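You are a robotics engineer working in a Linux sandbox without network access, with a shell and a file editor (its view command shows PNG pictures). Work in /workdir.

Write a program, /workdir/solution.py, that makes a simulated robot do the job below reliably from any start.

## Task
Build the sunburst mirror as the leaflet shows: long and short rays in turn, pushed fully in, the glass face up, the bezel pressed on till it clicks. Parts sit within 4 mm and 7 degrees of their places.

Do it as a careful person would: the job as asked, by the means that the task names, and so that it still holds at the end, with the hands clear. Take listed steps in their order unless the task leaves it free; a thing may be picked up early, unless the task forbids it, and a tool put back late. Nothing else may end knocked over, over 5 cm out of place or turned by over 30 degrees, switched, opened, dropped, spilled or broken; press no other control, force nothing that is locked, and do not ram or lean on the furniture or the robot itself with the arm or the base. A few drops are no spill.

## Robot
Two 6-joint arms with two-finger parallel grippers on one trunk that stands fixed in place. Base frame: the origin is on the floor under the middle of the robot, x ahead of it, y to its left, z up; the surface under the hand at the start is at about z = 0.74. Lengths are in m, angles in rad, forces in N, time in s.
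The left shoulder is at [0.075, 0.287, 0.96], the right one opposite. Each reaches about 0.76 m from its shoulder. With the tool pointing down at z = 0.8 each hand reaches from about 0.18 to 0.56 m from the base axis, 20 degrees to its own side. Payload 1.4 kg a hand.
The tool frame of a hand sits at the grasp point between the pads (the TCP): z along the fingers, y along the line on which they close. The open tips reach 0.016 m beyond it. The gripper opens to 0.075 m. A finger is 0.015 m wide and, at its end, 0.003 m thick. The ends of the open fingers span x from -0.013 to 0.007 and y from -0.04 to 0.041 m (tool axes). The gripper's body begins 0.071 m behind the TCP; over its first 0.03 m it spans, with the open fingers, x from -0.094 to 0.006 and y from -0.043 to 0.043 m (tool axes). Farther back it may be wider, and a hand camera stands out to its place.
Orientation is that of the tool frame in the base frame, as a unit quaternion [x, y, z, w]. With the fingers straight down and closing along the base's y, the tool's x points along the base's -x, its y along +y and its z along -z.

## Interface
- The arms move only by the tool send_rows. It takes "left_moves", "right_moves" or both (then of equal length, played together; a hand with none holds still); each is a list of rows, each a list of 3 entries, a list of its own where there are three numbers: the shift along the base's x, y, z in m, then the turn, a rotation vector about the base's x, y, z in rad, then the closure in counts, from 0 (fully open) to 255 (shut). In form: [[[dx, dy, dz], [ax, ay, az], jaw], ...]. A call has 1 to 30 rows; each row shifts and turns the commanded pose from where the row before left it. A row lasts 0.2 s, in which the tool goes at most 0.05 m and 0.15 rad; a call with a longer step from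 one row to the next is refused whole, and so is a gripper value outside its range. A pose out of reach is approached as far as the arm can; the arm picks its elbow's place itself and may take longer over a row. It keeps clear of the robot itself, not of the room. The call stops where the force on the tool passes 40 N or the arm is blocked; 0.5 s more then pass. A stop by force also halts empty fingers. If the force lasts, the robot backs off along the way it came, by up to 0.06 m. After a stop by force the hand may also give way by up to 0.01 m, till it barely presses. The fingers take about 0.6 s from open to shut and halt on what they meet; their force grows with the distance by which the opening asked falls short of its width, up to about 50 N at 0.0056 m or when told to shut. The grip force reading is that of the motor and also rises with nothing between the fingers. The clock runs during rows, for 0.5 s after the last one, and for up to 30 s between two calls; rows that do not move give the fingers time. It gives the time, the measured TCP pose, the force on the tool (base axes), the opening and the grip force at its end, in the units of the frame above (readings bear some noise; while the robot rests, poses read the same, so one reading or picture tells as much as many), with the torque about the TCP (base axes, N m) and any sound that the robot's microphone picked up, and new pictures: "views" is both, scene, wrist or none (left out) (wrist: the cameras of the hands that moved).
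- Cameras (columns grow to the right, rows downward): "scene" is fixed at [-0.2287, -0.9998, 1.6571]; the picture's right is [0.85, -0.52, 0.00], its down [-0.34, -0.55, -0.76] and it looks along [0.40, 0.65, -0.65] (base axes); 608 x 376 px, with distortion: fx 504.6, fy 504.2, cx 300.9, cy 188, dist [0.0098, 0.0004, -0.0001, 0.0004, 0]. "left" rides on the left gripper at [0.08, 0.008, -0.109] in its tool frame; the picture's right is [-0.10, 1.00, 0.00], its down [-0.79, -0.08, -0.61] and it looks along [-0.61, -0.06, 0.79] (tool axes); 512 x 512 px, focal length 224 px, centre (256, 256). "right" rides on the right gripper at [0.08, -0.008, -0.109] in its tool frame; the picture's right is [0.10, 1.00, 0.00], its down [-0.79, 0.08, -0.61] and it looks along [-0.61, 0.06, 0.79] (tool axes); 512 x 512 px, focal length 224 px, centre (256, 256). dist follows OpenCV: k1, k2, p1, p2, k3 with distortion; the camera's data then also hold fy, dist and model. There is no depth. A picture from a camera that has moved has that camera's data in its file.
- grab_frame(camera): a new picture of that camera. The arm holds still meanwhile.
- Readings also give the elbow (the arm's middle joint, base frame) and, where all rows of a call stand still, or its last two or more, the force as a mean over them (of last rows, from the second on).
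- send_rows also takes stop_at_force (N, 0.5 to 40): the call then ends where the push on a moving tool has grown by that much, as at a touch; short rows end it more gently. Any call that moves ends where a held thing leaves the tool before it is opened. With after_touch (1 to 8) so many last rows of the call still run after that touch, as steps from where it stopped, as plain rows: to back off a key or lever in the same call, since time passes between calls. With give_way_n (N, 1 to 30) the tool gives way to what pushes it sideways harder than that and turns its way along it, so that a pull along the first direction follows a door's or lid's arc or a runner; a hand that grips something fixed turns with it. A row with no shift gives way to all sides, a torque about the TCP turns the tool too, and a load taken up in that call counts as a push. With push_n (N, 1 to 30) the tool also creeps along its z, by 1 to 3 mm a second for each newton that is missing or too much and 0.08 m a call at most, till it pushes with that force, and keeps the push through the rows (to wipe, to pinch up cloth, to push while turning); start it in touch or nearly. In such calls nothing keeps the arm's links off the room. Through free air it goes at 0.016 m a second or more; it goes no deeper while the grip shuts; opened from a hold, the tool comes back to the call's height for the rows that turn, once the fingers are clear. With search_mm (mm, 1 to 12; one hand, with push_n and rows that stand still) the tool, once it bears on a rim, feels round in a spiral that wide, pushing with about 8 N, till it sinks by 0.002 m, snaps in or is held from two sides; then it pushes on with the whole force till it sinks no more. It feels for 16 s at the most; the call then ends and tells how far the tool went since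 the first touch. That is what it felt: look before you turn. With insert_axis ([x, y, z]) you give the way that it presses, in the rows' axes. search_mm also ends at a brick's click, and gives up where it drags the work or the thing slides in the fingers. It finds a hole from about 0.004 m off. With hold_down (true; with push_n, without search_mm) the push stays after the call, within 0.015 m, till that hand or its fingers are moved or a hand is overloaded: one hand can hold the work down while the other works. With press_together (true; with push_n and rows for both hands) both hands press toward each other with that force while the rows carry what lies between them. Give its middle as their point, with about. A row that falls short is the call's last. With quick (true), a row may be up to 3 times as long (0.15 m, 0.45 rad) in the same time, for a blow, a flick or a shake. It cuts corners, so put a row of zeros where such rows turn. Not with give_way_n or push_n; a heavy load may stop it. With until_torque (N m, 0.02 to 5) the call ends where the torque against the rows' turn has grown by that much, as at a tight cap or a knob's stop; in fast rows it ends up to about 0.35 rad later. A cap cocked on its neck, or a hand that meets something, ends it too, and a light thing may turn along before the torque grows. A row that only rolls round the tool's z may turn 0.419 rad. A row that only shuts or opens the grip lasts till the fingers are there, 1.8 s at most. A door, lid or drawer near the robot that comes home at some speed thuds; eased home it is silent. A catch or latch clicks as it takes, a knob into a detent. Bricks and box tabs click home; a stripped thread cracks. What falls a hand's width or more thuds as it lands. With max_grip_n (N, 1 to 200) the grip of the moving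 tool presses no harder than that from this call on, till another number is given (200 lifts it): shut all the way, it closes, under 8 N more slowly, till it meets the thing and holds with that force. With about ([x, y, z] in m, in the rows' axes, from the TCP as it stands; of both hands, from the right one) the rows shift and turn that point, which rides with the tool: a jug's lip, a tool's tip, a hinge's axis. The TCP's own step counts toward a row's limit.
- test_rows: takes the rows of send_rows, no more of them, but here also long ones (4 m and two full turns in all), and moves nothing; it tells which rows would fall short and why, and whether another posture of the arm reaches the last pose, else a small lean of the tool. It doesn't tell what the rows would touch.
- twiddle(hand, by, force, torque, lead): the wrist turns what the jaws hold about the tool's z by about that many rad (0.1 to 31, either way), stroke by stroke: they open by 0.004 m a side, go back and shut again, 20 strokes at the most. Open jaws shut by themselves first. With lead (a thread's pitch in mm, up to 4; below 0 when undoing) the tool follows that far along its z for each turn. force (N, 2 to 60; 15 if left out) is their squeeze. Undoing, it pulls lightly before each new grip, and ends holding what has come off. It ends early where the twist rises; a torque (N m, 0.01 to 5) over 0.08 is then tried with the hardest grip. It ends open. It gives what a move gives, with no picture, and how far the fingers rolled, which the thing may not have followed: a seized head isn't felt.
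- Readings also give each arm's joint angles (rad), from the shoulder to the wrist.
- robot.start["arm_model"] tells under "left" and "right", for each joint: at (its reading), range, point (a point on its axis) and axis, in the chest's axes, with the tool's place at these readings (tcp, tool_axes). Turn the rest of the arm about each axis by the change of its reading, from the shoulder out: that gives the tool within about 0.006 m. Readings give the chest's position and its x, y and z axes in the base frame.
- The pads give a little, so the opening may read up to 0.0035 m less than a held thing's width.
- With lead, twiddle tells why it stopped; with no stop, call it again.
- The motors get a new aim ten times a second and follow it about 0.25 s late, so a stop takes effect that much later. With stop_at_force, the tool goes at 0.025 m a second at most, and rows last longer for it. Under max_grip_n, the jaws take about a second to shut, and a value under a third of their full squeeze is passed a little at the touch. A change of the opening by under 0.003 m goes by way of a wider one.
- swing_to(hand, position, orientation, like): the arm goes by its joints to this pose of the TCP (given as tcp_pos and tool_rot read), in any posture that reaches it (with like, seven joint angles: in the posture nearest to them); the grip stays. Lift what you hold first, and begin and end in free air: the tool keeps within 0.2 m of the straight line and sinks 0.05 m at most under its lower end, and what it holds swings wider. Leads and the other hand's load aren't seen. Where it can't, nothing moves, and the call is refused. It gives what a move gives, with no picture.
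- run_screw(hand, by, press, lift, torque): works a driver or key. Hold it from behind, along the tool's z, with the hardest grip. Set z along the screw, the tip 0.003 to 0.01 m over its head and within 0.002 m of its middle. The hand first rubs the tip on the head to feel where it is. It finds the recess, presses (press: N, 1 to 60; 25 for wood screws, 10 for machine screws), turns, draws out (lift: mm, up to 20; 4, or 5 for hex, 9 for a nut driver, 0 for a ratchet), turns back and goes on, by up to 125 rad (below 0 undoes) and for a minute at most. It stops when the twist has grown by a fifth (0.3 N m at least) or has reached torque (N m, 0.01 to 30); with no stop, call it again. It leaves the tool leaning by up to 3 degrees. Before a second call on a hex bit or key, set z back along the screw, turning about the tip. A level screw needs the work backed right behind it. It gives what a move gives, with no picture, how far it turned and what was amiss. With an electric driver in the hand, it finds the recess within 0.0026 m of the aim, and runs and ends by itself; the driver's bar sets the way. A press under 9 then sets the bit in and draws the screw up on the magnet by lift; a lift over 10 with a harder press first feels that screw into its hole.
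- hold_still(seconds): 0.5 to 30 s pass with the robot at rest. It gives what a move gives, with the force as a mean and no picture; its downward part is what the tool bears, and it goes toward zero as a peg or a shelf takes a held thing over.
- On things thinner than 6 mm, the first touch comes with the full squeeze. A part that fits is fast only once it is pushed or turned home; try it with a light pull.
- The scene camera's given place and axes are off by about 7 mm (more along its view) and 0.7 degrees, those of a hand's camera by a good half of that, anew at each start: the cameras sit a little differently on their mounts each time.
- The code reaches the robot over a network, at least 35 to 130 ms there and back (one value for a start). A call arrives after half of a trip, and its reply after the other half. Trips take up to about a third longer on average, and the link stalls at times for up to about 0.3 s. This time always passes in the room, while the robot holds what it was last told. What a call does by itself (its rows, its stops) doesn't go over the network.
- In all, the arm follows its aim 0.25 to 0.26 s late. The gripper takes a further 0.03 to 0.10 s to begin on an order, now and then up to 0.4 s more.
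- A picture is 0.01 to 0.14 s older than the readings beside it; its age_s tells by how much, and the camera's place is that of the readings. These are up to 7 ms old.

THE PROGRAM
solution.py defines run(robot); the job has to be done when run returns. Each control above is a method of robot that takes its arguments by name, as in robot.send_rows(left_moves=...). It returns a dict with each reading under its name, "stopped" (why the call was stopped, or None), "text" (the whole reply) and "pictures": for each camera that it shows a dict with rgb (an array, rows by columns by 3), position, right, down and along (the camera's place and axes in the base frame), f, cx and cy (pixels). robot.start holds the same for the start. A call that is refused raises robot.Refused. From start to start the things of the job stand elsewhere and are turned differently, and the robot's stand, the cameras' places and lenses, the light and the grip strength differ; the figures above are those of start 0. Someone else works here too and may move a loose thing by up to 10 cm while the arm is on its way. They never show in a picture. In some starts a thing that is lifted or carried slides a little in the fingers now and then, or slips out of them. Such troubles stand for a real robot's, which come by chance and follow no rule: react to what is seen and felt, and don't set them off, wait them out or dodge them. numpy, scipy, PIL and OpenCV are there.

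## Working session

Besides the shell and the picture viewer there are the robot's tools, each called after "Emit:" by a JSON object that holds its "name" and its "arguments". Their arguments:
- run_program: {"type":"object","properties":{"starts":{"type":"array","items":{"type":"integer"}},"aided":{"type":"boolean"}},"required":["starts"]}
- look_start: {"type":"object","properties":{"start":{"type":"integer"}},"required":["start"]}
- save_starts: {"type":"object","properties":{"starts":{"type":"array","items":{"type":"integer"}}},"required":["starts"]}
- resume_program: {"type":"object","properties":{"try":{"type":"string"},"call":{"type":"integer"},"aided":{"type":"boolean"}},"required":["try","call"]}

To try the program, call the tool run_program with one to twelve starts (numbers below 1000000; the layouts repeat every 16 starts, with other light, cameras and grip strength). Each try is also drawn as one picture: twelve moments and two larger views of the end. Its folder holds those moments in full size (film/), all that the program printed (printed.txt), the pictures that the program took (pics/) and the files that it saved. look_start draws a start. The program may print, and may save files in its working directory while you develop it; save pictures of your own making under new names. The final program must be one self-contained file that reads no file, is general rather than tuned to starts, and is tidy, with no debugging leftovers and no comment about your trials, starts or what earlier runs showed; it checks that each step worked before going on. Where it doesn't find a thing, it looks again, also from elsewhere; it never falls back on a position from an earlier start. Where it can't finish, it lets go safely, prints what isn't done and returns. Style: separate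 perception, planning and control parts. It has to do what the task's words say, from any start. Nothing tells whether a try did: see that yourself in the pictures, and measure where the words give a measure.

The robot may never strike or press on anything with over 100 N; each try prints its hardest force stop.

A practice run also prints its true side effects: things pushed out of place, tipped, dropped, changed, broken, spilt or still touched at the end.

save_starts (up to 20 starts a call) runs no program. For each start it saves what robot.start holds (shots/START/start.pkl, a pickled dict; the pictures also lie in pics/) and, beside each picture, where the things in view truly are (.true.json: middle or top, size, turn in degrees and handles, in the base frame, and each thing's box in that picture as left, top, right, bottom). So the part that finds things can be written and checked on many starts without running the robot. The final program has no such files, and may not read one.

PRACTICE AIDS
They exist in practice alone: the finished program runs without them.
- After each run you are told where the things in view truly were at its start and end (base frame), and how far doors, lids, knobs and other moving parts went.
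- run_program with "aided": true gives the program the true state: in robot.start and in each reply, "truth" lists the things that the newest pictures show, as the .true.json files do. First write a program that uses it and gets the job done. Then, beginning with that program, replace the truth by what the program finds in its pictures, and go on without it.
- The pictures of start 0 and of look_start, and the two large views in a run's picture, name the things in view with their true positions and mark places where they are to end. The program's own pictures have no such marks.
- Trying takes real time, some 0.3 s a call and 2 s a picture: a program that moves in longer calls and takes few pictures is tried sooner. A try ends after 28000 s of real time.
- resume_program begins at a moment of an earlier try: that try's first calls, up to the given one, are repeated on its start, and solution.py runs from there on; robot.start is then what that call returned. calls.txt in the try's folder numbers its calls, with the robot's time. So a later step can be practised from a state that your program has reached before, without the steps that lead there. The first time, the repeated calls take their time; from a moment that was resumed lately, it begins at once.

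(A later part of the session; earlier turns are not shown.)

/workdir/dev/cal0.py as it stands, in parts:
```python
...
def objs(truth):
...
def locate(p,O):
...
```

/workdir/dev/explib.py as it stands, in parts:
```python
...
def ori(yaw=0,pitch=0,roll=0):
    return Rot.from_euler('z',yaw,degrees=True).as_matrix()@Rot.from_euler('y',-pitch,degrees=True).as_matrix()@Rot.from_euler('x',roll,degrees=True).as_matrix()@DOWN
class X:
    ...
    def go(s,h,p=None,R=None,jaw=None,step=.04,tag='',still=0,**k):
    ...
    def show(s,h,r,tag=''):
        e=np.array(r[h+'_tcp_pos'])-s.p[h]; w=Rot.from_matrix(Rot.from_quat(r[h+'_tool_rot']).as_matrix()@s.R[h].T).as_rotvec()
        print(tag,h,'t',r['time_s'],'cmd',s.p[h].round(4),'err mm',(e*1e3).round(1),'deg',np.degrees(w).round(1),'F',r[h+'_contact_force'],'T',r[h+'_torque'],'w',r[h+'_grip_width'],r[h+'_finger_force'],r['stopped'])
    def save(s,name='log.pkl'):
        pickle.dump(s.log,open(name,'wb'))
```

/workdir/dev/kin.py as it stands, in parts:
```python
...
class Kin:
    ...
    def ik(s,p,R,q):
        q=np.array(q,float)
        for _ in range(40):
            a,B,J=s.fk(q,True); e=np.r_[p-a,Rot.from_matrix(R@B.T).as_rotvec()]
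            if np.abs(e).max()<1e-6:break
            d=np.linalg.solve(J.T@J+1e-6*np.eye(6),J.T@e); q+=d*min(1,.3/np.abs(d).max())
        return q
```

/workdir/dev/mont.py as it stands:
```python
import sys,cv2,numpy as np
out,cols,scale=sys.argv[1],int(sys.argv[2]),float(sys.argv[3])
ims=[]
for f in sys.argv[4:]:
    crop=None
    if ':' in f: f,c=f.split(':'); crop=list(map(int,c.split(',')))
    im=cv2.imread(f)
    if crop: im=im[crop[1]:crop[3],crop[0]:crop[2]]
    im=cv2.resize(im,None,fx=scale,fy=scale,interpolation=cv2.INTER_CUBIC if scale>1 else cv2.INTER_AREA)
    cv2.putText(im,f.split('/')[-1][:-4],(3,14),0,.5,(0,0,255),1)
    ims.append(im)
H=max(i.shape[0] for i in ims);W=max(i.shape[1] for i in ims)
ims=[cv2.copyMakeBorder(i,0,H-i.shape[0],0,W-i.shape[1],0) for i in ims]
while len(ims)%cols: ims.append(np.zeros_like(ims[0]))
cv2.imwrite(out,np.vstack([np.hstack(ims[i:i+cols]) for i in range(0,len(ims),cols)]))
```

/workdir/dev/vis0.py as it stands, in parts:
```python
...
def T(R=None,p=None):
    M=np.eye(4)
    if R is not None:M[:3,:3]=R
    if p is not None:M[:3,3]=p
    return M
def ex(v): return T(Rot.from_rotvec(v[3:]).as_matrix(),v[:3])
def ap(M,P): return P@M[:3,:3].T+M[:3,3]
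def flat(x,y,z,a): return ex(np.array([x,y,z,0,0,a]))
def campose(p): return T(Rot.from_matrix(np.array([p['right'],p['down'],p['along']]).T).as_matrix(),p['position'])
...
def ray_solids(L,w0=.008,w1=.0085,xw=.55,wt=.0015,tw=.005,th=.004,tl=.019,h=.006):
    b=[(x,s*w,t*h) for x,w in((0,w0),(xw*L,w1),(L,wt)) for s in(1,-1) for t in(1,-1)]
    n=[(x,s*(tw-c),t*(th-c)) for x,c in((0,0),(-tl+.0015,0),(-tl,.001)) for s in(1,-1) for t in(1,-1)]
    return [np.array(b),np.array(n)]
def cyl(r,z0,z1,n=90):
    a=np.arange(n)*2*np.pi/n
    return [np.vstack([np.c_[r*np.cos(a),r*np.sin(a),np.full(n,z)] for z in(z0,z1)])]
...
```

```bash
cd /workdir && cat > dev/cal1.py <<'E'
import pickle,sys
sys.path.insert(0,'/workdir/dev')
from vis0 import *
import vis0
from kin import *
from scipy.sparse import lil_matrix
np.set_printoptions(suppress=True,linewidth=200,precision=2)
O,V,start=pickle.load(open('dev/cal0.pkl','rb'))
V=[v for v in V if len(v['obs'])>=4]
names='Lg Lt w0 w1 xwg xwt wt tw th tlg tlt hubh f cx cy k1 bg bt bh'.split()
g0=np.array([80,52,8,8.5,55,55,1.5,5,4,19,19,22,224.5,255.5,255.5,0,0,0,0.])
def model(g):
    d=dict(zip(names,g))
    S={k:np.vstack(ray_solids(d['L'+k[0]]*1e-3,d['w0']*1e-3,d['w1']*1e-3,d['xw'+k[0]]/100,d['wt']*1e-3,d['tw']*1e-3,d['th']*1e-3,d['tl'+k[0]]*1e-3)) for k in('gold','teal')}
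    S['hub']=cyl(.064,0,d['hubh']*1e-3)[0];return d,S
ng=len(g0);no=3*len(O)
def res(x):
    d,S=model(g0+x[:ng]);out=[]
    M=[O[i][2]@flat(*(x[ng+3*i:ng+3*i+2]*1e-3),0,x[ng+3*i+2]*.01) for i in range(len(O))]
    for j,v in enumerate(V):
        Ti=np.linalg.inv(v['Tc']@ex(x[ng+no+6*j:][:6]*[1e-3,1e-3,1e-3,.01,.01,.01]))
        for i,o in v['obs']:
            s=S[O[i][0]];P=ap(Ti@M[i],s[o[:,0].astype(int)]*(1-o[:,2:3])+s[o[:,1].astype(int)]*o[:,2:3])
            u=P[:,:2]/P[:,2:];u=u*(1+d['k1']*.01*(u**2).sum(1,keepdims=True))*d['f']+[d['cx'],d['cy']]
            out.append(((u-o[:,3:5])*o[:,5:7]).sum(1)+d['b'+O[i][0][0]])
    return np.concatenate(out+[x[ng:ng+no]*2,x[:ng]*.01])
n=ng+no+6*len(V);m=len(res(np.zeros(n)));sp=lil_matrix((m,n));k=0
for j,v in enumerate(V):
    for i,o in v['obs']:
        sp[k:k+len(o),:ng]=1;sp[k:k+len(o),ng+3*i:ng+3*i+3]=1;sp[k:k+len(o),ng+no+6*j:ng+no+6*j+6]=1;k+=len(o)
for i in range(no):sp[k+i,ng+i]=1
for i in range(ng):sp[k+no+i,i]=1
from scipy.optimize._numdiff import approx_derivative
x=np.zeros(n)
for it in range(15):
    r=res(x);J=approx_derivative(res,x,method='2-point',abs_step=1e-4,sparsity=sp);w=1/(1+(r/.5)**2)
    Jw=J.multiply(w[:,None]).tocsr();x-=np.linalg.solve((J.T@Jw).toarray(),Jw.T@r)
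print(dict(zip(names,(g0+x[:ng]).round(2).tolist())),np.median(abs(res(x))))
for j,v in enumerate(V):v['Tc']=v['Tc']@ex(x[ng+no+6*j:][:6]*[1e-3,1e-3,1e-3,.01,.01,.01])
pickle.dump((O,V,start),open('dev/cal1.pkl','wb'))
E
python3 dev/cal1.py
cat > dev/cal2.py <<'E'
import pickle,sys
sys.path.insert(0,'/workdir/dev')
from vis0 import *
from kin import *
np.set_printoptions(suppress=True,linewidth=200,precision=1)
O,V,start=pickle.load(open('dev/cal1.pkl','rb'))
for h in('left','right'):
    K=Kin(start,h);W=[v for v in V if v['h']==h and not any('reach' in k for k in v['r'])]
    Q=[np.array(v['r'][h+'_joint angles'])[K.IDX] for v in W]
    fk=lambda q:T(*K.fk(q)[::-1])
    Ms=[np.linalg.inv(fk(q))@campose(v['r']['pictures'][h]) for q,v in zip(Q,W)]
    M=T(Rot.from_matrix([m[:3,:3] for m in Ms]).mean().as_matrix(),np.mean([m[:3,3] for m in Ms],0))
    print(h,M[:3,3]*1e3,np.std([m[:3,3] for m in Ms],0)*1e3)
    Q2=[K.ik((A:=campose(v['r']['pictures'][h])@np.linalg.inv(M))[:3,3],A[:3,:3],q) for q,v in zip(Q,W)]
    for name,QQ,grav in(('joints',Q,0),('cam',Q2,0),('cam+grav',Q2,1)):
        def res(x):
            out=[]
            for q,v in zip(QQ,W):
                dq=x[:6].copy();a=q[1];b=q[1]+q[2]-.24;c=q[1]+q[2]+q[3]
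                dq[1]+=x[12]*np.sin(a)+x[13]*np.sin(b)+x[16]*np.sin(c);dq[2]+=x[14]*np.sin(b)+x[17]*np.sin(c);dq[3]+=x[15]*np.sin(c)
                E=fk(q+dq)@M@ex(x[6:12]);tc=np.linalg.inv(M)[:3,3]
                out.append(np.r_[(ap(v['Tc'],tc)-ap(E,tc))*1e3,Rot.from_matrix(v['Tc'][:3,:3]@E[:3,:3].T).as_rotvec()*300])
            return np.r_[np.concatenate(out),x[:6]/.04,x[6:9]/.006,x[9:12]/.012,x[12:]/(.03 if grav else 1e-5)]
        s=least_squares(res,np.zeros(18),x_scale=.01,loss='soft_l1');R=s.fun[:-18].reshape(-1,6)*[1,1,1,1/.3,1/.3,1/.3]
        print(name,s.x*1e3,'rms',np.sqrt((R**2).mean(0)))
    print(R)
E
python3 dev/cal2.py
```

```text
{'Lg': 78.31, 'Lt': 50.21, 'w0': 8.51, 'w1': 8.66, 'xwg': 54.84, 'xwt': 54.12, 'wt': 1.55, 'tw': 5.27, 'th': 4.31, 'tlg': 20.73, 'tlt': 20.8, 'hubh': 21.95, 'f': 224.59, 'cx': 255.47, 'cy': 256.07, 'k1': -0.04, 'bg': -0.71, 'bt': -0.8, 'bh': 0.06} 0.16211733844084814
left [  79.5    8.3 -110. ] [0.6 0.5 0.4]
joints [-15.9  57.1 -62.8  68.2   1.1  -5.5   3.8  -3.6   2.2   7.8  -2.8  -3.7  -0.   -0.   -0.    0.    0.    0. ] rms [3.  4.7 2.6 4.8 4.3 5.4]
cam [-14.3  53.5 -57.3  66.    0.5  -4.    4.4  -3.3   2.8   8.1  -2.3  -3.7  -0.   -0.   -0.    0.    0.    0. ] rms [3.  4.4 2.5 4.3 4.1 4.9]
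cam+grav [-14.2  70.1 -56.6  56.6   0.1  -4.    4.5  -1.9   1.9   9.7  -2.3  -3.7 -24.1  -2.3   5.6  -7.   12.8  -6.5] rms [2.2 4.6 1.  6.  3.6 4.8]
[[  0.6   1.4  -0.7  -6.9   1.2  -9.7]
 [  0.9   1.3   0.5  -6.6   1.2 -10.1]
 [  1.3  -0.8   1.5   3.2  -3.9   1.2]
 [ -0.1   3.2   0.3   2.   -3.4   2.8]
 [ -0.3   7.7  -1.6  -1.8  -1.7   3.9]
 [  0.4  -3.9  -0.2   2.8   1.5  -4.7]
 [ -0.8   2.2  -1.1  -1.9  -4.2  -1.3]
 [  2.8  -5.3   2.2   5.9   0.2  -1.3]
 [  5.6  -6.3   0.3  -5.3   6.5   2.3]
 [  3.3  -7.8  -0.5  -6.9  -1.3  -4.4]
 [  1.5   1.9  -0.2  12.9   0.4  -0.5]
 [ -0.3   5.    0.1   5.9   7.7  -1.1]]
right [  80.3   -7.  -109.2] [0.4 0.6 0.3]
joints [-19.5  10.4 -16.6  40.1   5.6  -7.7   1.2   0.6   6.   -1.6   5.3   2.1  -0.   -0.   -0.    0.    0.    0. ] rms [2.4 2.  1.9 8.8 6.1 4.6]
cam [-18.8  11.6 -20.6  43.8   4.6  -6.7   1.5   0.4   6.1  -0.8   4.8   1.7  -0.   -0.   -0.    0.    0.    0. ] rms [2.4 2.3 1.7 8.8 6.3 4.6]
cam+grav [-15.8   1.6 -42.4  53.2   4.1  -4.1   1.5  -1.2   6.5   2.8   4.9   2.2   3.1  10.3   6.2  -0.2  -6.8  45. ] rms [2.1 2.1 1.2 7.9 6.6 4.8]
[[ 0.3  4.1  2.2 -0.1 -1.3 -1.4]
 [ 0.6 -0.   0.7 -4.1  2.8 -8.3]
 [ 0.7 -3.2 -1.8 -3.2  9.9 -8.2]
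 [ 1.2 -0.5  0.  -1.   1.1  8.1]
 [ 0.3  2.8  1.9  8.7 -3.7  0.4]
 [ 0.4  2.5 -0.3 16.  -5.2 -1.2]
 [ 6.3 -1.8 -0.1 10.7 15.9  3.5]
 [ 0.1  1.1  0.   2.  -1.5  1.3]
 [ 0.6 -0.6  0.6 -5.8 -0.9 -3. ]
 [-1.4 -0.3 -1.3 -9.4 -5.3  3.3]
 [-1.5 -0.3 -1.4 -9.3 -6.5  3. ]]
```

```bash
cd /workdir && cat dev/explib.py dev/kin.py > solution.py; cat >> solution.py <<'E'
def run(robot):
    x=X(robot); h='left'
    K=Kin(robot.start,h)
    V=dict(views='wrist',still=3)
    x.go('right',[.35,-.3,.95],ori())
    x.go(h,[.39,.14,.83],ori(70,0),tag='cal',**V)
    q=K.ik(x.p[h],x.R[h],np.array(x.last[h+'_joint angles'])[K.IDX])
    st=np.array([.008,-.012,-.010,.010,.010,.010])
    for s in [1]*8+[-1]*10+[1]*10:
        q=q+s*st; x.go(h,*K.fk(q),tag='cal',**V)
    # what a stop does to the command, and whether swing_to restores it
    x.go(h,[.39,.25,.9],ori(0,0),still=3)
    r=robot.send_rows(left_moves=[[[.04,0,0],[0,0,0],0]]*8); x.show(h,r,'short'); print(r['text'][-300:])
    r=robot.swing_to(hand=h,position=x.p[h].tolist(),orientation=Rot.from_matrix(x.R[h]).as_quat().tolist()); x.show(h,r,'swing')
    x.go(h,[.39,.25,.85],still=3);x.go(h,[.39,.25,.9],still=3)
    # one hand seen by the other
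    x.go('left',[.33,.16,.98],ori(-80,70))
    x.go('right',[.35,-.05,.90],ori(0,0))
    x.go('left',tag='hand',**V)
    x.go('right',[.35,-.10,.90],ori(90,0),still=3)
    x.go('left',tag='hand',**V)
    x.go('right',jaw=200,still=3)
    x.go('left',tag='hand',**V)
    x.save()
E
```

```text
(no output)
```

Emit:
{"name": "run_program", "arguments": {"starts": [0,18], "aided": true}}

```text
start 0: the program ran to its end; ended at 67 s after 42 calls; force stops 0; side effects: none; picture: runs/006_start0/film.png
truly, at the start (base frame, m): mirror hub middle [0.374, 0.16, 0.752], turned -14.0 degrees; long gold ray middle [0.571, 0.092, 0.746], turned -98.0 degrees; short teal ray middle [0.444, 0.03, 0.746], turned 65.0 degrees; long gold ray middle [0.544, -0.121, 0.746], turned -114.0 degrees; short teal ray middle [0.46, -0.28, 0.746], turned -21.0 degrees; long gold ray middle [0.358, -0.133, 0.746], turned -138.0 degrees; short teal ray middle [0.471, -0.086, 0.746], turned 113.0 degrees; long gold ray middle [0.347, 0.318, 0.746], turned -159.0 degrees; short teal ray middle [0.334, -0.025, 0.746], turned 10.0 degrees; long gold ray middle [0.515, 0.107, 0.746], turned 71.0 degrees; short teal ray middle [0.299, -0.299, 0.746], turned 12.0 degrees; long gold ray middle [0.517, 0.325, 0.746], turned 172.0 degrees; short teal ray middle [0.461, -0.394, 0.746], turned -38.0 degrees; round mirror middle [0.427, 0.41, 0.747], turned -8.0 degrees; gold bezel middle [0.331, -0.506, 0.752], turned -23.0 degrees; leaflet middle [0.678, -0.047, 0.887], turned -89.0 degrees
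truly, at the end (base frame, m): mirror hub middle [0.374, 0.16, 0.752], turned -14.0 degrees; long gold ray middle [0.571, 0.092, 0.746], turned -98.0 degrees; short teal ray middle [0.444, 0.03, 0.746], turned 65.0 degrees; long gold ray middle [0.544, -0.121, 0.746], turned -114.0 degrees; short teal ray middle [0.46, -0.28, 0.746], turned -21.0 degrees; long gold ray middle [0.358, -0.133, 0.746], turned -138.0 degrees; short teal ray middle [0.471, -0.086, 0.746], turned 113.0 degrees; long gold ray middle [0.347, 0.318, 0.746], turned -159.0 degrees; short teal ray middle [0.334, -0.025, 0.746], turned 10.0 degrees; long gold ray middle [0.515, 0.107, 0.746], turned 71.0 degrees; short teal ray middle [0.299, -0.299, 0.746], turned 12.0 degrees; long gold ray middle [0.517, 0.325, 0.746], turned 172.0 degrees; short teal ray middle [0.461, -0.394, 0.746], turned -38.0 degrees; gold bezel middle [0.331, -0.506, 0.752], turned -23.0 degrees; leaflet middle [0.678, -0.047, 0.887], turned -89.0 degrees; stopper pack middle [0.335, 0.51, 0.75], turned -95.0 degrees
1] deg [ 0.2  2.2 -0.2] F [0.2, 0.0, -2.3] T [-0.03, -0.04, -0.02] w 0.075 0.1 None
cal left t 40.6 cmd [0.4017 0.1273 0.8669] err mm [ -5.9   3.6 -14.5] deg [ 0.1  2.1 -0.6] F [0.8, 0.9, -2.5] T [-0.09, 0.03, -0.03] w 0.075 0.0 None
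cal left t 42.0 cmd [0.4032 0.1253 0.8733] err mm [ -4.6   3.9 -13.5] deg [ 0.2  2.1 -0.4] F [-0.3, -0.1, -2.4] T [-0.05, -0.04, -0.03] w 0.075 0.0 None
cal left t 43.4 cmd [0.4046 0.1232 0.8798] err mm [ -5.9   3.8 -13.9] deg [-0.   2.1 -0.3] F [1.1, 1.0, -2.5] T [-0.04, -0.01, -0.08] w 0.075 0.0 None
 left t 46.3 cmd [0.39 0.25 0.9 ] err mm [-1.  -0.2  1.7] deg [ 0.6 -0.8  0.6] F [-4.7, -0.6, -0.9] T [0.01, -0.04, 0.05] w 0.075 0.1 None
short left t 47.7 cmd [0.39 0.25 0.9 ] err mm [147.4  -3.3   1.7] deg [-0.1 -7.1  0.6] F [-8.6, 0.1, -3.2] T [0.01, -0.37, 0.02] w 0.075 0.0 None
75
right_finger_force: 0.0
right_joint angles: [-0.002, 0.243, 0.0, 1.656, 1.241, 1.567, 0.007]
right_elbow: [0.1431, -0.3001, 1.216]
left joints allow a turn about the tool's z of: [2.094, -1.92]
chest position: [-0.0, -0.0001, 0.9599]
chest axes: [[1.0, 0.0, 0.0], [0.0, 1.0, 0.0], [0.0, 0.0, 1.0]]
swing left t 49.2 cmd [0.39 0.25 0.9 ] err mm [-6.1  5.2 -4.2] deg [ 1.1  3.3 -0.1] F [5.3, 0.0, -0.1] T [0.02, 0.04, -0.08] w 0.075 0.0 None
 left t 50.8 cmd [0.39 0.25 0.85] err mm [4.4 3.4 8.3] deg [ 0.5 -1.1 -0.1] F [1.1, 0.6, 1.8] T [0.04, 0.04, 0.0] w 0.075 0.1 None
 left t 52.3 cmd [0.39 0.25 0.9 ] err mm [ -2.6   4.3 -10.9] deg [ 0.9  1.7 -0.2] F [0.2, 1.1, -1.7] T [0.06, -0.06, 0.0] w 0.075 0.1 None
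 left t 55.5 cmd [0.33 0.16 0.98] err mm [ 6.1  2.2 -0.3] deg [1.7 0.5 1.7] F [1.0, -0.8, 1.1] T [0.05, 0.03, 0.06] w 0.075 0.1 None
 right t 57.5 cmd [ 0.35 -0.05  0.9 ] err mm [-5.1 -2.2  0.7] deg [0.8 0.5 1.7] F [-3.4, -2.2, -1.3] T [-0.07, 0.06, 0.06] w 0.075 0.1 None
hand left t 58.9 cmd [0.33 0.16 0.98] err mm [5.  0.4 1.5] deg [ 0.8 -0.7  0.5] F [1.7, 0.0, 2.5] T [0.08, 0.01, 0.02] w 0.075 0.1 None
 right t 62.4 cmd [ 0.35 -0.1   0.9 ] err mm [-1.6 -1.2 -6.3] deg [-0.5  1.6 -1. ] F [4.2, 3.3, 0.3] T [-0.01, 0.05, -0.05] w 0.075 0.1 None
hand left t 63.8 cmd [0.33 0.16 0.98] err mm [4.7 0.5 1.1] deg [ 0.8 -0.6  0.7] F [1.3, -0.4, 1.2] T [0.09, 0.0, 0.04] w 0.075 0.1 None
 right t 65.6 cmd [ 0.35 -0.1   0.9 ] err mm [-1.7 -1.2 -6.2] deg [-0.5  1.6 -0.8] F [3.6, 2.4, 0.3] T [0.03, 0.07, -0.05] w 0.0167 0.0 None
hand left t 67.0 cmd [0.33 0.16 0.98] err mm [4.7 0.2 1.1] deg [ 0.8 -0.6  0.7] F [1.5, -1.4, 1.0] T [0.07, 0.01, 0.03] w 0.075 0.2 None

start 18: the program ran to its end; ended at 66 s after 42 calls; force stops 0; side effects: none; picture: runs/006_start18/film.png
truly, at the start (base frame, m): mirror hub middle [0.44, 0.08, 0.752], turned -90.0 degrees; long gold ray middle [0.37, 0.499, 0.746], turned -107.0 degrees; short teal ray middle [0.309, -0.199, 0.746], turned -107.0 degrees; long gold ray middle [0.291, 0.082, 0.746], turned -93.0 degrees; short teal ray middle [0.486, -0.064, 0.746], turned -39.0 degrees; long gold ray middle [0.423, 0.196, 0.746], turned 175.0 degrees; short teal ray middle [0.337, -0.108, 0.746], turned -80.0 degrees; long gold ray middle [0.489, 0.422, 0.746], turned -114.0 degrees; short teal ray middle [0.551, -0.171, 0.746], turned 146.0 degrees; long gold ray middle [0.5, 0.311, 0.746], turned 5.0 degrees;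 short teal ray middle [0.534, 0.116, 0.746], turned -92.0 degrees; long gold ray middle [0.557, -0.076, 0.746], turned -76.0 degrees; short teal ray middle [0.442, -0.206, 0.746], turned -129.0 degrees; round mirror middle [0.354, 0.303, 0.747], turned 21.0 degrees; gold bezel middle [0.606, -0.332, 0.752], turned -33.0 degrees; oak table top middle [0.4, -0.55, 0.796], turned -90.0 degrees
truly, at the end (base frame, m): mirror hub middle [0.44, 0.08, 0.752], turned -90.0 degrees; long gold ray middle [0.37, 0.499, 0.746], turned -107.0 degrees; short teal ray middle [0.309, -0.199, 0.746], turned -107.0 degrees; short teal ray middle [0.486, -0.064, 0.746], turned -39.0 degrees; long gold ray middle [0.423, 0.196, 0.746], turned 175.0 degrees; short teal ray middle [0.337, -0.108, 0.746], turned -80.0 degrees; long gold ray middle [0.489, 0.422, 0.746], turned -114.0 degrees; short teal ray middle [0.551, -0.171, 0.746], turned 146.0 degrees; long gold ray middle [0.5, 0.311, 0.746], turned 5.0 degrees; short teal ray middle [0.534, 0.116, 0.746], turned -92.0 degrees; long gold ray middle [0.557, -0.076, 0.746], turned -76.0 degrees; short teal ray middle [0.442, -0.206, 0.746], turned -129.0 degrees; round mirror middle [0.354, 0.303, 0.747], turned 21.0 degrees; gold bezel middle [0.606, -0.332, 0.752], turned -33.0 degrees; leaflet middle [0.679, 0.08, 0.887], turned -90.0 degrees
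 2.1 -0.6] F [0.6, 0.6, -2.9] T [-0.09, -0.01, -0.06] w 0.075 0.0 None
cal left t 39.9 cmd [0.4017 0.1273 0.8669] err mm [ -6.6   2.2 -13.5] deg [ 0.   1.8 -0.7] F [0.0, 0.1, -3.1] T [-0.04, -0.04, -0.05] w 0.075 0.0 None
cal left t 41.3 cmd [0.4032 0.1253 0.8733] err mm [ -5.8   2.  -14.2] deg [ 0.1  2.  -0.4] F [0.1, 1.6, -2.3] T [-0.06, -0.01, -0.05] w 0.075 0.0 None
cal left t 42.6 cmd [0.4046 0.1232 0.8797] err mm [ -6.3   1.5 -14. ] deg [ 0.1  2.  -0.7] F [0.6, 0.7, -2.5] T [-0.08, -0.02, -0.05] w 0.075 0.1 None
 left t 45.6 cmd [0.39 0.25 0.9 ] err mm [-3.1  1.3 -2.3] deg [ 0.7 -0.3  0.5] F [-4.0, -0.7, -0.9] T [0.03, -0.02, 0.05] w 0.075 0.0 None
short left t 47.0 cmd [0.39 0.25 0.9 ] err mm [127.2   2.1   3.3] deg [ 0.6 -2.1  0.6] F [-8.4, 0.9, -1.8] T [0.02, -0.06, 0.07] w 0.075 0.0 None
0.075
right_finger_force: 0.1
right_joint angles: [-0.007, 0.229, 0.0, 1.681, 1.237, 1.571, -0.017]
right_elbow: [0.14, -0.3009, 1.2168]
left joints allow a turn about the tool's z of: [2.094, -1.92]
chest position: [0.0, -0.0002, 0.96]
chest axes: [[1.0, 0.0, 0.0], [0.0, 1.0, 0.0], [0.0, 0.0, 1.0]]
swing left t 48.4 cmd [0.39 0.25 0.9 ] err mm [-5.5  6.  -2.9] deg [ 1.   2.6 -0.3] F [3.7, -0.1, 0.1] T [0.02, 0.1, -0.09] w 0.075 0.1 None
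 left t 50.0 cmd [0.39 0.25 0.85] err mm [5.  4.6 7.8] deg [ 0.6 -1.1 -0.3] F [0.3, 0.4, 1.4] T [0.06, 0.06, -0.03] w 0.075 0.0 None
 left t 51.5 cmd [0.39 0.25 0.9 ] err mm [ -1.9   5.3 -11.3] deg [ 0.9  1.1 -0.5] F [-0.8, 0.5, -2.5] T [0.03, -0.01, -0.01] w 0.075 0.1 None
 left t 54.6 cmd [0.33 0.16 0.98] err mm [ 5.3  4.5 -0.3] deg [1.7 0.4 1.9] F [1.7, -1.3, 0.8] T [0.04, -0.05, 0.02] w 0.075 0.1 None
 right t 56.6 cmd [ 0.35 -0.05  0.9 ] err mm [-0.9 -2.5  0.9] deg [ 1.3 -0.5  1.6] F [-4.7, -2.2, -1.1] T [-0.02, -0.01, 0.08] w 0.075 0.0 None
hand left t 58.0 cmd [0.33 0.16 0.98] err mm [4.2 2.4 2.1] deg [ 0.9 -1.   0.6] F [-0.6, -1.5, 1.1] T [0.06, 0.01, 0.07] w 0.075 0.0 None
 right t 61.5 cmd [ 0.35 -0.1   0.9 ] err mm [-0.3 -0.6 -5.2] deg [-0.5  1.5 -1.5] F [4.2, 3.9, 0.1] T [0.0, 0.05, -0.04] w 0.075 0.2 None
hand left t 62.9 cmd [0.33 0.16 0.98] err mm [4.1 2.6 1.8] deg [ 0.8 -0.9  0.5] F [-0.1, -0.5, -0.6] T [0.07, -0.01, 0.09] w 0.075 0.0 None
 right t 64.7 cmd [ 0.35 -0.1   0.9 ] err mm [-0.6 -1.  -6.3] deg [-0.5  1.6 -1. ] F [3.2, 2.0, -0.6] T [-0.02, 0.05, -0.05] w 0.0158 0.0 None
hand left t 66.0 cmd [0.33 0.16 0.98] err mm [4.  2.7 1.7] deg [ 0.9 -0.9  0.7] F [0.5, -1.2, 0.4] T [0.08, 0.0, 0.07] w 0.075 0.0 None
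```

```bash
cd /workdir; ls runs; cat > dev/a4.py <<'E'
import pickle,sys
sys.path.insert(0,'/workdir/dev')
from cal0 import *
from kin import *
np.set_printoptions(formatter={'float':lambda v:'%4.0f'%v})
L=pickle.load(open(sys.argv[1],'rb'));O=objs(L[0][2]['truth']);h='left';K=Kin(L[0][2],h)
W=[(c,r) for tag,c,r in L if tag=='cal'];fk=lambda q:T(*K.fk(q)[::-1])
Q=[np.array(r[h+'_joint angles'])[K.IDX] for c,r in W]
Ms=[np.linalg.inv(fk(q))@campose(r['pictures'][h]) for q,(c,r) in zip(Q,W)]
M=T(Rot.from_matrix([m[:3,:3] for m in Ms]).mean().as_matrix(),np.mean([m[:3,3] for m in Ms],0))
ik=lambda A,q:K.ik(A[:3,3],A[:3,:3],q)
d0=None
for q,(c,r) in zip(Q,W):
    p=r['pictures'][h];Tc,obs,e=locate(p,O);qc=K.ik(*c[h],q);qm=ik(campose(p)@np.linalg.inv(M),q);qt=ik(Tc@np.linalg.inv(M),q)
    if d0 is None:d0=qt-q;c0=qc
    print((qc-c0)*1e3,'motor-cmd',(q-qc)*1e3,'cam-mot',(qm-q)*1e3,'link-mot',(qt-q-d0)*1e3)
E
for r in $(ls -d runs/* | tail -2); do python3 dev/a4.py $r/log.pkl; echo; done; F=($(ls $r/pics/*.png | grep -v 000_)); n=${#F[@]}; python3 dev/mont.py dev/m.jpg 3 1.25 ${F[@]:n-3:3}
```

```text
002_start1
003_start0
004_start0
005_start0
006_start0
006_start18
[   0    0    0    0    0    0] motor-cmd [   6  -12   -4    2    5  -10] cam-mot [  -0    0   -1    0   -0    1] link-mot [   0    0    0    0    0    0]
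[   8  -12  -10   10   10   10] motor-cmd [  -0   -2    4   -5   -3  -11] cam-mot [  -0    0    1    0   -1    0] link-mot [ -23  -29   77  -89  -29   51]
[  16  -24  -20   20   20   20] motor-cmd [  -5   10   12  -11  -10  -14] cam-mot [   1    0    2   -1    0    0] link-mot [ -14  -33  135 -184  -15   63]
[  24  -36  -30   30   30   30] motor-cmd [  -4   21   15  -13  -11  -12] cam-mot [  -0    0    2   -1    0   -0] link-mot [ -13  -41  140 -182  -11   59]
[  32  -48  -40   40   40   40] motor-cmd [  -9   26   25  -19  -14  -13] cam-mot [   1   -1   -0    1    0   -0] link-mot [ -14   49 -133  152  -25   17]
[  40  -60  -50   50   50   50] motor-cmd [  -6   22   18  -15  -14   -8] cam-mot [  -1   -1    1    0    1    1] link-mot [ -60    3  -65  100  -77   28]
[  48  -72  -60   60   60   60] motor-cmd [  -7   22   21  -13  -15  -16] cam-mot [  -1    1    0    0   -0   -1] link-mot [ -18  -61   89  -68  -15    3]
[  56  -84  -70   70   70   70] motor-cmd [  -7   27   17  -14  -16  -14] cam-mot [  -1    1   -1    1    0   -1] link-mot [ -42  268 -563  545  -79  101]
[  64  -96  -80   80   80   80] motor-cmd [  -8   23   20  -16  -16  -12] cam-mot [  -0    0   -2    0    1    1] link-mot [ -24 -105  131  -88  -22  -17]
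[  56  -84  -70   70   70   70] motor-cmd [  -1   11   10   -7   -6   -2] cam-mot [  -0    1   -1   -0    0    0] link-mot [ -23 -105  131  -87  -22  -14]
[  48  -72  -60   60   60   60] motor-cmd [   1    1    2    1    3    7] cam-mot [   1   -0   -1    0   -1   -1] link-mot [ -21 -107  134  -91  -25    3]
[  40  -60  -50   50   50   50] motor-cmd [   6  -11   -8    9   11   10] cam-mot [   1    0    0    0   -0   -1] link-mot [ -15 -106  130  -85  -17  -12]
[  32  -48  -40   40   40   40] motor-cmd [   2  -16  -15    9   10    4] cam-mot [   1   -1    1   -0   -0   -0] link-mot [ -21  -94  108  -65  -26  -20]
[  24  -36  -30   30   30   30] motor-cmd [   3  -19   -6    3   13    7] cam-mot [   0    1   -1    1    0    1] link-mot [ -13  -67   85  -59  -15  -11]
[  16  -24  -20   20   20   20] motor-cmd [   6  -19  -12    8   16   10] cam-mot [   0   -0   -1    0   -0   -0] link-mot [ -10  -55   66  -46  -13  -13]
[   8  -12  -10   10   10   10] motor-cmd [   8  -21   -8    7   14    8] cam-mot [   0   -1    0    0    1   -0] link-mot [ -21   -4  -24   41  -24   -4]
[   0   -0    0   -0   -0   -0] motor-cmd [   6  -21  -11    7   19   11] cam-mot [  -0    1    1   -1   -1    0] link-mot [ -16   16  -46   56  -22   -1]
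[  -8   12   10  -10  -10  -10] motor-cmd [   3  -20  -11    6   13    9] cam-mot [   1   -0   -0    1    1   -1] link-mot [  -6  -31  124 -171   -9   72]
[ -16   24   20  -20  -20  -20] motor-cmd [   8  -24   -3    1   18   10] cam-mot [   1    1   -1   -0   -0    0] link-mot [   1   -8   94 -153   -2   77]
[  -8   12   10  -10  -10  -10] motor-cmd [   2  -12    5   -8    8    2] cam-mot [  -1    0    0    1    0   -1] link-mot [  -1   -7  103 -164   -3   75]
[  -0   -0    0   -0    0   -0] motor-cmd [  -3   -1   15  -14    0   -8] cam-mot [  -1    0   -1    1   -1   -0] link-mot [ -10   -4   95 -157  -14   70]
[   8  -12  -10   10   10   10] motor-cmd [  -9   11   15  -10  -10  -10] cam-mot [   0   -0    1   -1    1    0] link-mot [ -11  -13  111 -172  -11   70]
[  16  -24  -20   20   20   20] motor-cmd [  -5   21   21  -17  -10  -13] cam-mot [  -0    0    1   -1   -1   -0] link-mot [  -7  -15  105 -158   -6   66]
[  24  -36  -30   30   30   30] motor-cmd [  -9   26   21  -16  -13  -16] cam-mot [  -1    0   -0   -0   -0    0] link-mot [ -20  -28  127 -178  -21   58]
[  32  -48  -40   40   40   40] motor-cmd [ -10   31   15   -7  -16  -13] cam-mot [   0   -0   -0   -1    1   -0] link-mot [  -9  -19   28  -24   -8   -5]
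[  40  -60  -50   50   50   50] motor-cmd [  -8   29   20  -12  -10  -10] cam-mot [  -0   -0   -1    0   -0   -0] link-mot [ -21   34 -119  143  -32   13]
[  48  -72  -60   60   60   60] motor-cmd [  -9   31   19  -15  -15  -18] cam-mot [  -0   -1    0    1    1    0] link-mot [ -35  261 -549  536  -72  105]
[  56  -84  -70   70   70   70] motor-cmd [ -12   29   15   -9  -13  -16] cam-mot [   1   -1    1   -1   -0    2] link-mot [ -90  -46   55  -13 -100   77]
[  64  -96  -80   80   80   80] motor-cmd [  -9   25   24  -14  -16  -13] cam-mot [  -1   -0   -1   -0   -0    0] link-mot [ -48  261 -557  539  -82   91]

[   0    0    0    0    0    0] motor-cmd [  -5  -22   -8   15    7  -13] cam-mot [   1    0   -1    1    0    0] link-mot [   0    0    0    0    0    0]
[   8  -12  -10   10   10   10] motor-cmd [  -6  -10    1    7   -1  -14] cam-mot [   0   -0    2   -3   -1   -1] link-mot [   0    1   -0   -0   -2    1]
[  16  -24  -20   20   20   20] motor-cmd [ -10    2   11   -3  -11  -19] cam-mot [   1   -1   -0   -1    0    2] link-mot [   1    1   -2    0   -1    2]
[  24  -36  -30   30   30   30] motor-cmd [  -8   12   21  -13  -14  -16] cam-mot [   1    1   -2   -0   -1   -0] link-mot [   1    3   -1   -0   -3    1]
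[  32  -48  -40   40   40   40] motor-cmd [  -9   24   20  -17  -14  -19] cam-mot [  -1    0    1    0    0   -0] link-mot [   1    3   -0    1   -2    2]
[  40  -60  -50   50   50   50] motor-cmd [ -10   33   13  -11  -17  -19] cam-mot [   0   -1    0    1    0   -1] link-mot [   1    2   -1    2   -3    2]
[  48  -72  -60   60   60   60] motor-cmd [  -7   34   12  -10  -13  -12] cam-mot [  -1   -1    1    1   -0    0] link-mot [   0    1    3    0   -3    4]
[  56  -84  -70   70   70   70] motor-cmd [ -10   27   22  -17  -11  -15] cam-mot [   0   -1    0    0    0    1] link-mot [   3    3   -2    4   -2    5]
[  64  -96  -80   80   80   80] motor-cmd [  -8   28   22  -16  -16  -16] cam-mot [   0    0   -1    0    1    0] link-mot [   4    3   -2    4   -1    6]
[  56  -84  -70   70   70   70] motor-cmd [   0   16   12   -6   -6   -6] cam-mot [  -0    1   -1   -1    0    0] link-mot [   3    2   -1    3   -1    5]
[  48  -72  -60   60   60   60] motor-cmd [   3    4    2    4    3    2] cam-mot [  -0    1   -0   -1   -1    0] link-mot [   9    2   -2    4   -0    7]
[  40  -60  -50   50   50   50] motor-cmd [   9   -6   -8   12   11   12] cam-mot [  -0   -0   -1    1    0   -0] link-mot [   9    1   -3    6    2    8]
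[  32  -48  -40   40   40   40] motor-cmd [   5  -16  -16   18   16   12] cam-mot [   0    0   -1   -0   -0   -1] link-mot [   9    1   -4    6    2    6]
[  24  -36  -30   30   30   30] motor-cmd [   5  -23   -6    6   12   13] cam-mot [   0    0   -0    1    0   -0] link-mot [   8    1   -2    6    3    5]
[  16  -24  -20   20   20   20] motor-cmd [   9  -19  -12   10   13   16] cam-mot [  -1   -1    0    1    1    1] link-mot [   6   -0   -1    3    1    4]
[   8  -12  -10   10   10   10] motor-cmd [   8  -17  -12   10   16   18] cam-mot [   1   -1    1   -0    0   -0] link-mot [   8    0   -1    3    2    4]
[  -0   -0    0   -0   -0   -0] motor-cmd [   9  -19  -16   17   17   17] cam-mot [  -1    1   -1    0    0   -0] link-mot [   6    2   -3    2    2    5]
[  -8   12   10  -10  -10  -10] motor-cmd [   7  -15  -16   16   15   15] cam-mot [  -0   -0    1   -1   -0    1] link-mot [   6    2   -4    4    1    4]
[ -16   24   20  -20  -20  -20] motor-cmd [   8  -22   -5   12   16   16] cam-mot [   1    0   -0   -0   -0    0] link-mot [   7    2   -4    4    1    4]
[  -8   12   10  -10  -10  -10] motor-cmd [   2  -12    5    2    6    6] cam-mot [   0    2   -0    0    0    1] link-mot [   5    4   -4    3    1    4]
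[  -0   -0    0   -0   -0   -0] motor-cmd [  -3   -0   15   -8   -2   -2] cam-mot [   1    0   -0    1   -0    0] link-mot [   2    4   -4    4   -0    2]
[   8  -12  -10   10   10   10] motor-cmd [  -6   12   16  -13  -10  -10] cam-mot [  -0   -0    1    0   -1   -2] link-mot [   0    4   -3    2   -2    0]
[  16  -24  -20   20   20   20] motor-cmd [  -7   23   19  -16  -13  -13] cam-mot [  -1    0    0    0    0   -2] link-mot [   0    5   -3    2   -3    1]
[  24  -36  -30   30   30   30] motor-cmd [  -6   31   19  -15  -13  -13] cam-mot [  -1   -0   -0   -0   -0   -0] link-mot [   1    4   -3    1   -3    2]
[  32  -48  -40   40   40   40] motor-cmd [  -3   31   18  -15  -11  -12] cam-mot [  -1   -0    0    2    0   -0] link-mot [  -0    2    1    1   -2    2]
[  40  -60  -50   50   50   50] motor-cmd [  -6   31   20  -16  -15  -15] cam-mot [  -1   -0   -0    0   -0   -0] link-mot [   1    2   -1    2   -3    2]
[  48  -72  -60   60   60   60] motor-cmd [  -5   22   28  -21  -13  -15] cam-mot [   1   -1    0    0   -1    1] link-mot [   2    1    1    1   -4    3]
[  56  -84  -70   70   70   70] motor-cmd [  -5   29   19  -15  -13  -11] cam-mot [   1   -1    2   -0    1    1] link-mot [   3    3   -2    5   -1    6]
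[  64  -96  -80   80   80   80] motor-cmd [  -2   27   20  -11  -14  -11] cam-mot [  -1    0   -0   -1    0   -0] link-mot [   2    2   -1    2   -1    4]
```

View /workdir/dev/m.jpg

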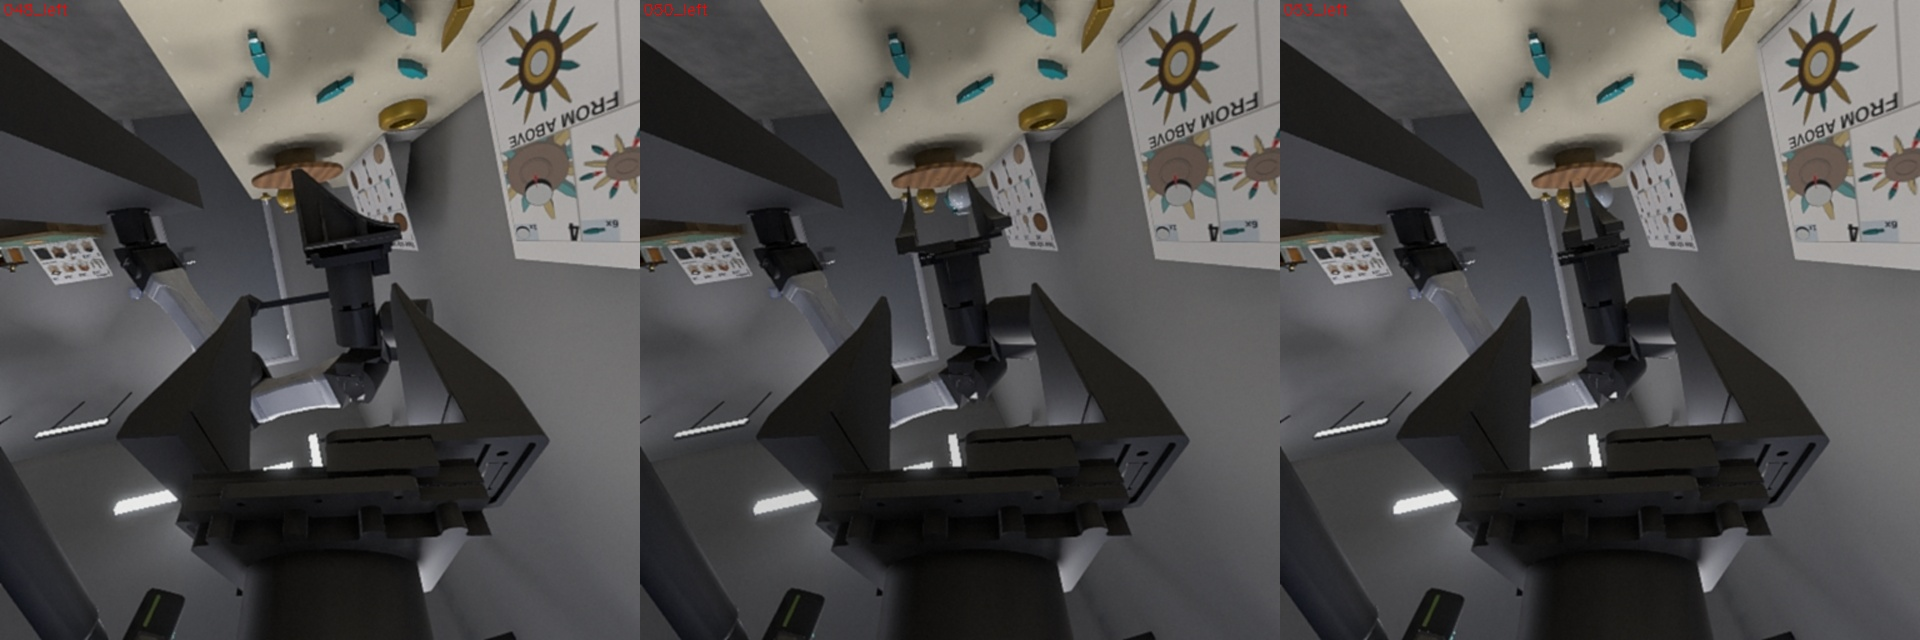

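```bash
cd /workdir && cat > dev/a5.py <<'E'
import pickle,sys
sys.path.insert(0,'/workdir/dev')
from vis0 import *
from kin import *
np.set_printoptions(formatter={'float':lambda v:'%5.1f'%v},linewidth=200)
out=[]
for f in sys.argv[1:]:
    L=pickle.load(open(f,'rb'));h='left';K=Kin(L[0][2],h)
    W=[(c,r) for tag,c,r in L if tag=='cal']
    Q=np.array([np.array(r[h+'_joint angles'])[K.IDX] for c,r in W]);QC=np.array([K.ik(*c[h],q) for q,(c,r) in zip(Q,W)])
    o=[]
    for idx in ([5,6,7,8,23,24,25,26,27,28],[13,14,15,16,17,18]):
        E=(Q-QC)[idx];E-=E.mean(0)
        o+=[K.fk(Q[i],True)[2]@e*1e3 for i,e in zip(idx,E)]
    out.append(np.array(o))
print(np.hstack(out)); print(np.hstack(out).std(0))
E
python3 dev/a5.py runs/006*/log.pkl
cat dev/explib.py dev/kin.py > solution.py; cat >> solution.py <<'E'
def run(robot):
    x=X(robot); h='left'; x.show=lambda *a:None
    K=Kin(robot.start,h)
    x.go('right',[.35,-.3,.95],ori())
    for name,d,n,kw in (('a',.0004,20,dict(still=3)),('b',.002,10,dict(still=3)),('c',.002,10,dict(still=3,step=.0005)),('d',.01,6,dict(still=3)),('e',.002,10,dict(still=15))):
        x.go(h,[.38,.16,.83],ori(70,0))
        x.go(h,[.39,.12,.83],still=3)
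        for i in range(n): x.go(h,x.p[h]+np.array([.25,-1,0])*d,tag=name,**kw)
    x.save()
E
```

```text
[[  1.1  -1.3   1.8  -2.5  -7.2   3.1   1.1   0.5   0.3  -2.6   2.3  -1.4]
 [ -0.6  -0.5   1.1  -1.3  -2.0  -3.9   1.1   0.0   0.0   1.2   1.7   2.7]
 [  0.4  -1.1   0.4  -2.3  -1.6  -2.0   0.6   1.8   0.1   1.8  -2.7   2.8]
 [  0.5  -0.7   1.1  -3.7  -4.5   1.0  -0.4   0.4  -0.1  -2.0   1.1  -0.4]
 [  0.1   0.4  -0.3   0.9  -1.8  -1.9   0.0   0.0  -0.5   0.9   0.8   0.7]
 [ -0.4   0.4  -0.6   0.8   6.7   2.1   0.0  -0.8  -0.4   2.4  -0.9  -1.3]
 [ -0.5   0.8  -1.3   5.6   2.6   3.2  -0.3  -0.2  -0.7  -0.9   1.6  -1.3]
 [ -0.2   0.1  -1.6   0.6   2.8  -3.9  -0.9  -0.0   0.5  -1.2  -4.7  -2.3]
 [  0.7   1.4  -0.0   2.4   2.0   1.2   0.1  -0.4   0.2   0.0  -1.2   1.7]
 [ -1.2   0.4  -0.6  -0.5   3.0   1.0  -1.5  -1.2   0.6   0.2   2.0  -1.3]
 [ -0.2   0.7  -1.1  -1.5   2.6   0.4   0.2   0.5   0.3  -4.0  -3.2  -0.3]
 [  0.4  -0.2   0.2   0.7   0.6   0.5   0.3  -1.0   0.2  -2.6  -1.7  -1.3]
 [ -1.0  -0.8   0.0  -0.7   2.2  -3.5   0.6  -0.1  -0.6   0.8  -0.9   1.9]
 [  0.7   0.2   0.5   2.9  -2.3   1.6   0.4  -0.3   0.9   2.2  -0.3  -0.1]
 [  0.9   0.3   0.4  -2.7  -0.3   2.5   0.3   0.2  -0.4   1.3   3.3  -0.2]
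 [ -0.7  -0.2  -0.2   1.7  -2.8  -1.5  -1.8   0.7  -0.4   2.2   2.9  -0.2]]
[  0.7   0.7   0.9   2.3   3.3   2.4   0.8   0.7   0.5   1.9   2.3   1.5]
```

Emit:
{"name": "run_program", "arguments": {"starts": [18], "aided": true}}

```text
start 18: the program ran to its end; ended at 124 s after 67 calls; force stops 0; side effects: none; picture: runs/007_start18/film.png
truly, at the start (base frame, m): mirror hub middle [0.44, 0.08, 0.752], turned -90.0 degrees; long gold ray middle [0.37, 0.499, 0.746], turned -107.0 degrees; short teal ray middle [0.309, -0.199, 0.746], turned -107.0 degrees; long gold ray middle [0.291, 0.082, 0.746], turned -93.0 degrees; short teal ray middle [0.486, -0.064, 0.746], turned -39.0 degrees; long gold ray middle [0.423, 0.196, 0.746], turned 175.0 degrees; short teal ray middle [0.337, -0.108, 0.746], turned -80.0 degrees; long gold ray middle [0.489, 0.422, 0.746], turned -114.0 degrees; short teal ray middle [0.551, -0.171, 0.746], turned 146.0 degrees; long gold ray middle [0.5, 0.311, 0.746], turned 5.0 degrees; short teal ray middle [0.534, 0.116, 0.746], turned -92.0 degrees; long gold ray middle [0.557, -0.076, 0.746], turned -76.0 degrees; short teal ray middle [0.442, -0.206, 0.746], turned -129.0 degrees; round mirror middle [0.354, 0.303, 0.747], turned 21.0 degrees; gold bezel middle [0.606, -0.332, 0.752], turned -33.0 degrees; oak table top middle [0.4, -0.55, 0.796], turned -90.0 degrees
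truly, at the end (base frame, m): mirror hub middle [0.44, 0.08, 0.752], turned -90.0 degrees; long gold ray middle [0.37, 0.499, 0.746], turned -107.0 degrees; short teal ray middle [0.309, -0.199, 0.746], turned -107.0 degrees; long gold ray middle [0.291, 0.082, 0.746], turned -93.0 degrees; short teal ray middle [0.486, -0.064, 0.746], turned -39.0 degrees; long gold ray middle [0.423, 0.196, 0.746], turned 175.0 degrees; short teal ray middle [0.337, -0.108, 0.746], turned -80.0 degrees; long gold ray middle [0.489, 0.422, 0.746], turned -114.0 degrees; short teal ray middle [0.551, -0.171, 0.746], turned 146.0 degrees; long gold ray middle [0.5, 0.311, 0.746], turned 5.0 degrees; short teal ray middle [0.534, 0.116, 0.746], turned -92.0 degrees; long gold ray middle [0.557, -0.076, 0.746], turned -76.0 degrees; short teal ray middle [0.442, -0.206, 0.746], turned -129.0 degrees; round mirror middle [0.354, 0.303, 0.747], turned 21.0 degrees; gold bezel middle [0.606, -0.332, 0.752], turned -33.0 degrees; leaflet middle [0.679, 0.08, 0.887], turned -90.0 degrees
```

```bash
cd /workdir; cat > dev/a6.py <<'E'
import pickle,sys
sys.path.insert(0,'/workdir/dev')
from vis0 import *
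from kin import *
np.set_printoptions(formatter={'float':lambda v:'%4.1f'%v},linewidth=200)
L=pickle.load(open(sys.argv[1],'rb'));h='left'
for n in 'abcde':
    E=np.array([(r[h+'_tcp_pos']-c[h][0])*1e3 for tag,c,r in L if tag==n]);print(n);print(E.T)
E
python3 dev/a6.py $(ls -d runs/* | tail -1)/log.pkl
```

```text
a
[[ 0.5  0.5  0.4  1.0  1.0  0.7  0.5  0.4  0.2  0.2 -0.2 -0.2 -0.3  0.2  0.2  0.2 -0.2 -0.2  0.9  0.2]
 [ 3.9  4.1  4.8  4.6  4.9  4.5  4.4  5.1  4.7  5.0  4.6  4.9  4.2  4.3  4.5  4.7  4.1  4.4  4.3  3.5]
 [ 3.7  3.8  2.9  3.3  3.3  3.4  3.0  2.9  2.7  2.8  2.8  2.9  2.4  2.0  2.0  2.1  2.4  2.3  3.3  2.5]]
b
[[-0.3  0.2 -1.1 -0.7 -0.2 -0.5  0.1 -0.5  0.3 -0.7]
 [ 4.2  4.0  3.9  3.0  3.4  3.8  3.7  4.4  4.3  4.0]
 [ 2.1  2.6  2.4  3.4  3.1  3.9  3.7  2.6  3.9  2.0]]
c
[[-1.3 -0.4  0.4 -0.2  0.1  0.4  0.0  0.7  0.7 -0.8]
 [ 4.4  4.2  5.2  4.5  4.7  5.2  4.6  4.8  4.4  3.9]
 [ 1.9  2.3  1.8  1.2  2.9  2.6  2.8  2.4  2.6  2.5]]
d
[[ 0.0 -1.1 -0.6  0.0  0.6  0.8]
 [ 3.8  4.0  3.3  3.2  3.5  3.0]
 [ 1.5  1.4  2.1  2.8  2.6  3.0]]
e
[[ 1.5  1.2  0.2  0.2  1.1  0.7  1.2  1.2  0.2  0.4]
 [ 3.4  4.3  4.4  3.9  4.6  4.6  4.2  4.1  3.7  3.6]
 [ 3.0  3.2  1.8  1.8  3.0  1.8  1.7  1.8  2.4  3.2]]
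```

Emit:
{"name": "save_starts", "arguments": {"starts": [16,17,18,19,20,21,22,23,24,25,26,27,28,29,30,31]}}

```text
shots/16: start.pkl, pics/000_scene.true.json, pics/000_right.true.json, pics/000_left.true.json
shots/17: start.pkl, pics/000_scene.true.json, pics/000_right.true.json, pics/000_left.true.json
shots/18: start.pkl, pics/000_scene.true.json, pics/000_right.true.json, pics/000_left.true.json
shots/19: start.pkl, pics/000_scene.true.json, pics/000_right.true.json, pics/000_left.true.json
shots/20: start.pkl, pics/000_scene.true.json, pics/000_right.true.json, pics/000_left.true.json
shots/21: start.pkl, pics/000_scene.true.json, pics/000_right.true.json, pics/000_left.true.json
shots/22: start.pkl, pics/000_scene.true.json, pics/000_right.true.json, pics/000_left.true.json
shots/23: start.pkl, pics/000_scene.true.json, pics/000_right.true.json, pics/000_left.true.json
shots/24: start.pkl, pics/000_scene.true.json, pics/000_right.true.json, pics/000_left.true.json
shots/25: start.pkl, pics/000_scene.true.json, pics/000_right.true.json, pics/000_left.true.json
shots/26: start.pkl, pics/000_scene.true.json, pics/000_right.true.json, pics/000_left.true.json
shots/27: start.pkl, pics/000_scene.true.json, pics/000_right.true.json, pics/000_left.true.json
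shots/28: start.pkl, pics/000_scene.true.json, pics/000_right.true.json, pics/000_left.true.json
shots/29: start.pkl, pics/000_scene.true.json, pics/000_right.true.json, pics/000_left.true.json
shots/30: start.pkl, pics/000_scene.true.json, pics/000_right.true.json, pics/000_left.true.json
shots/31: start.pkl, pics/000_scene.true.json, pics/000_right.true.json, pics/000_left.true.json
```

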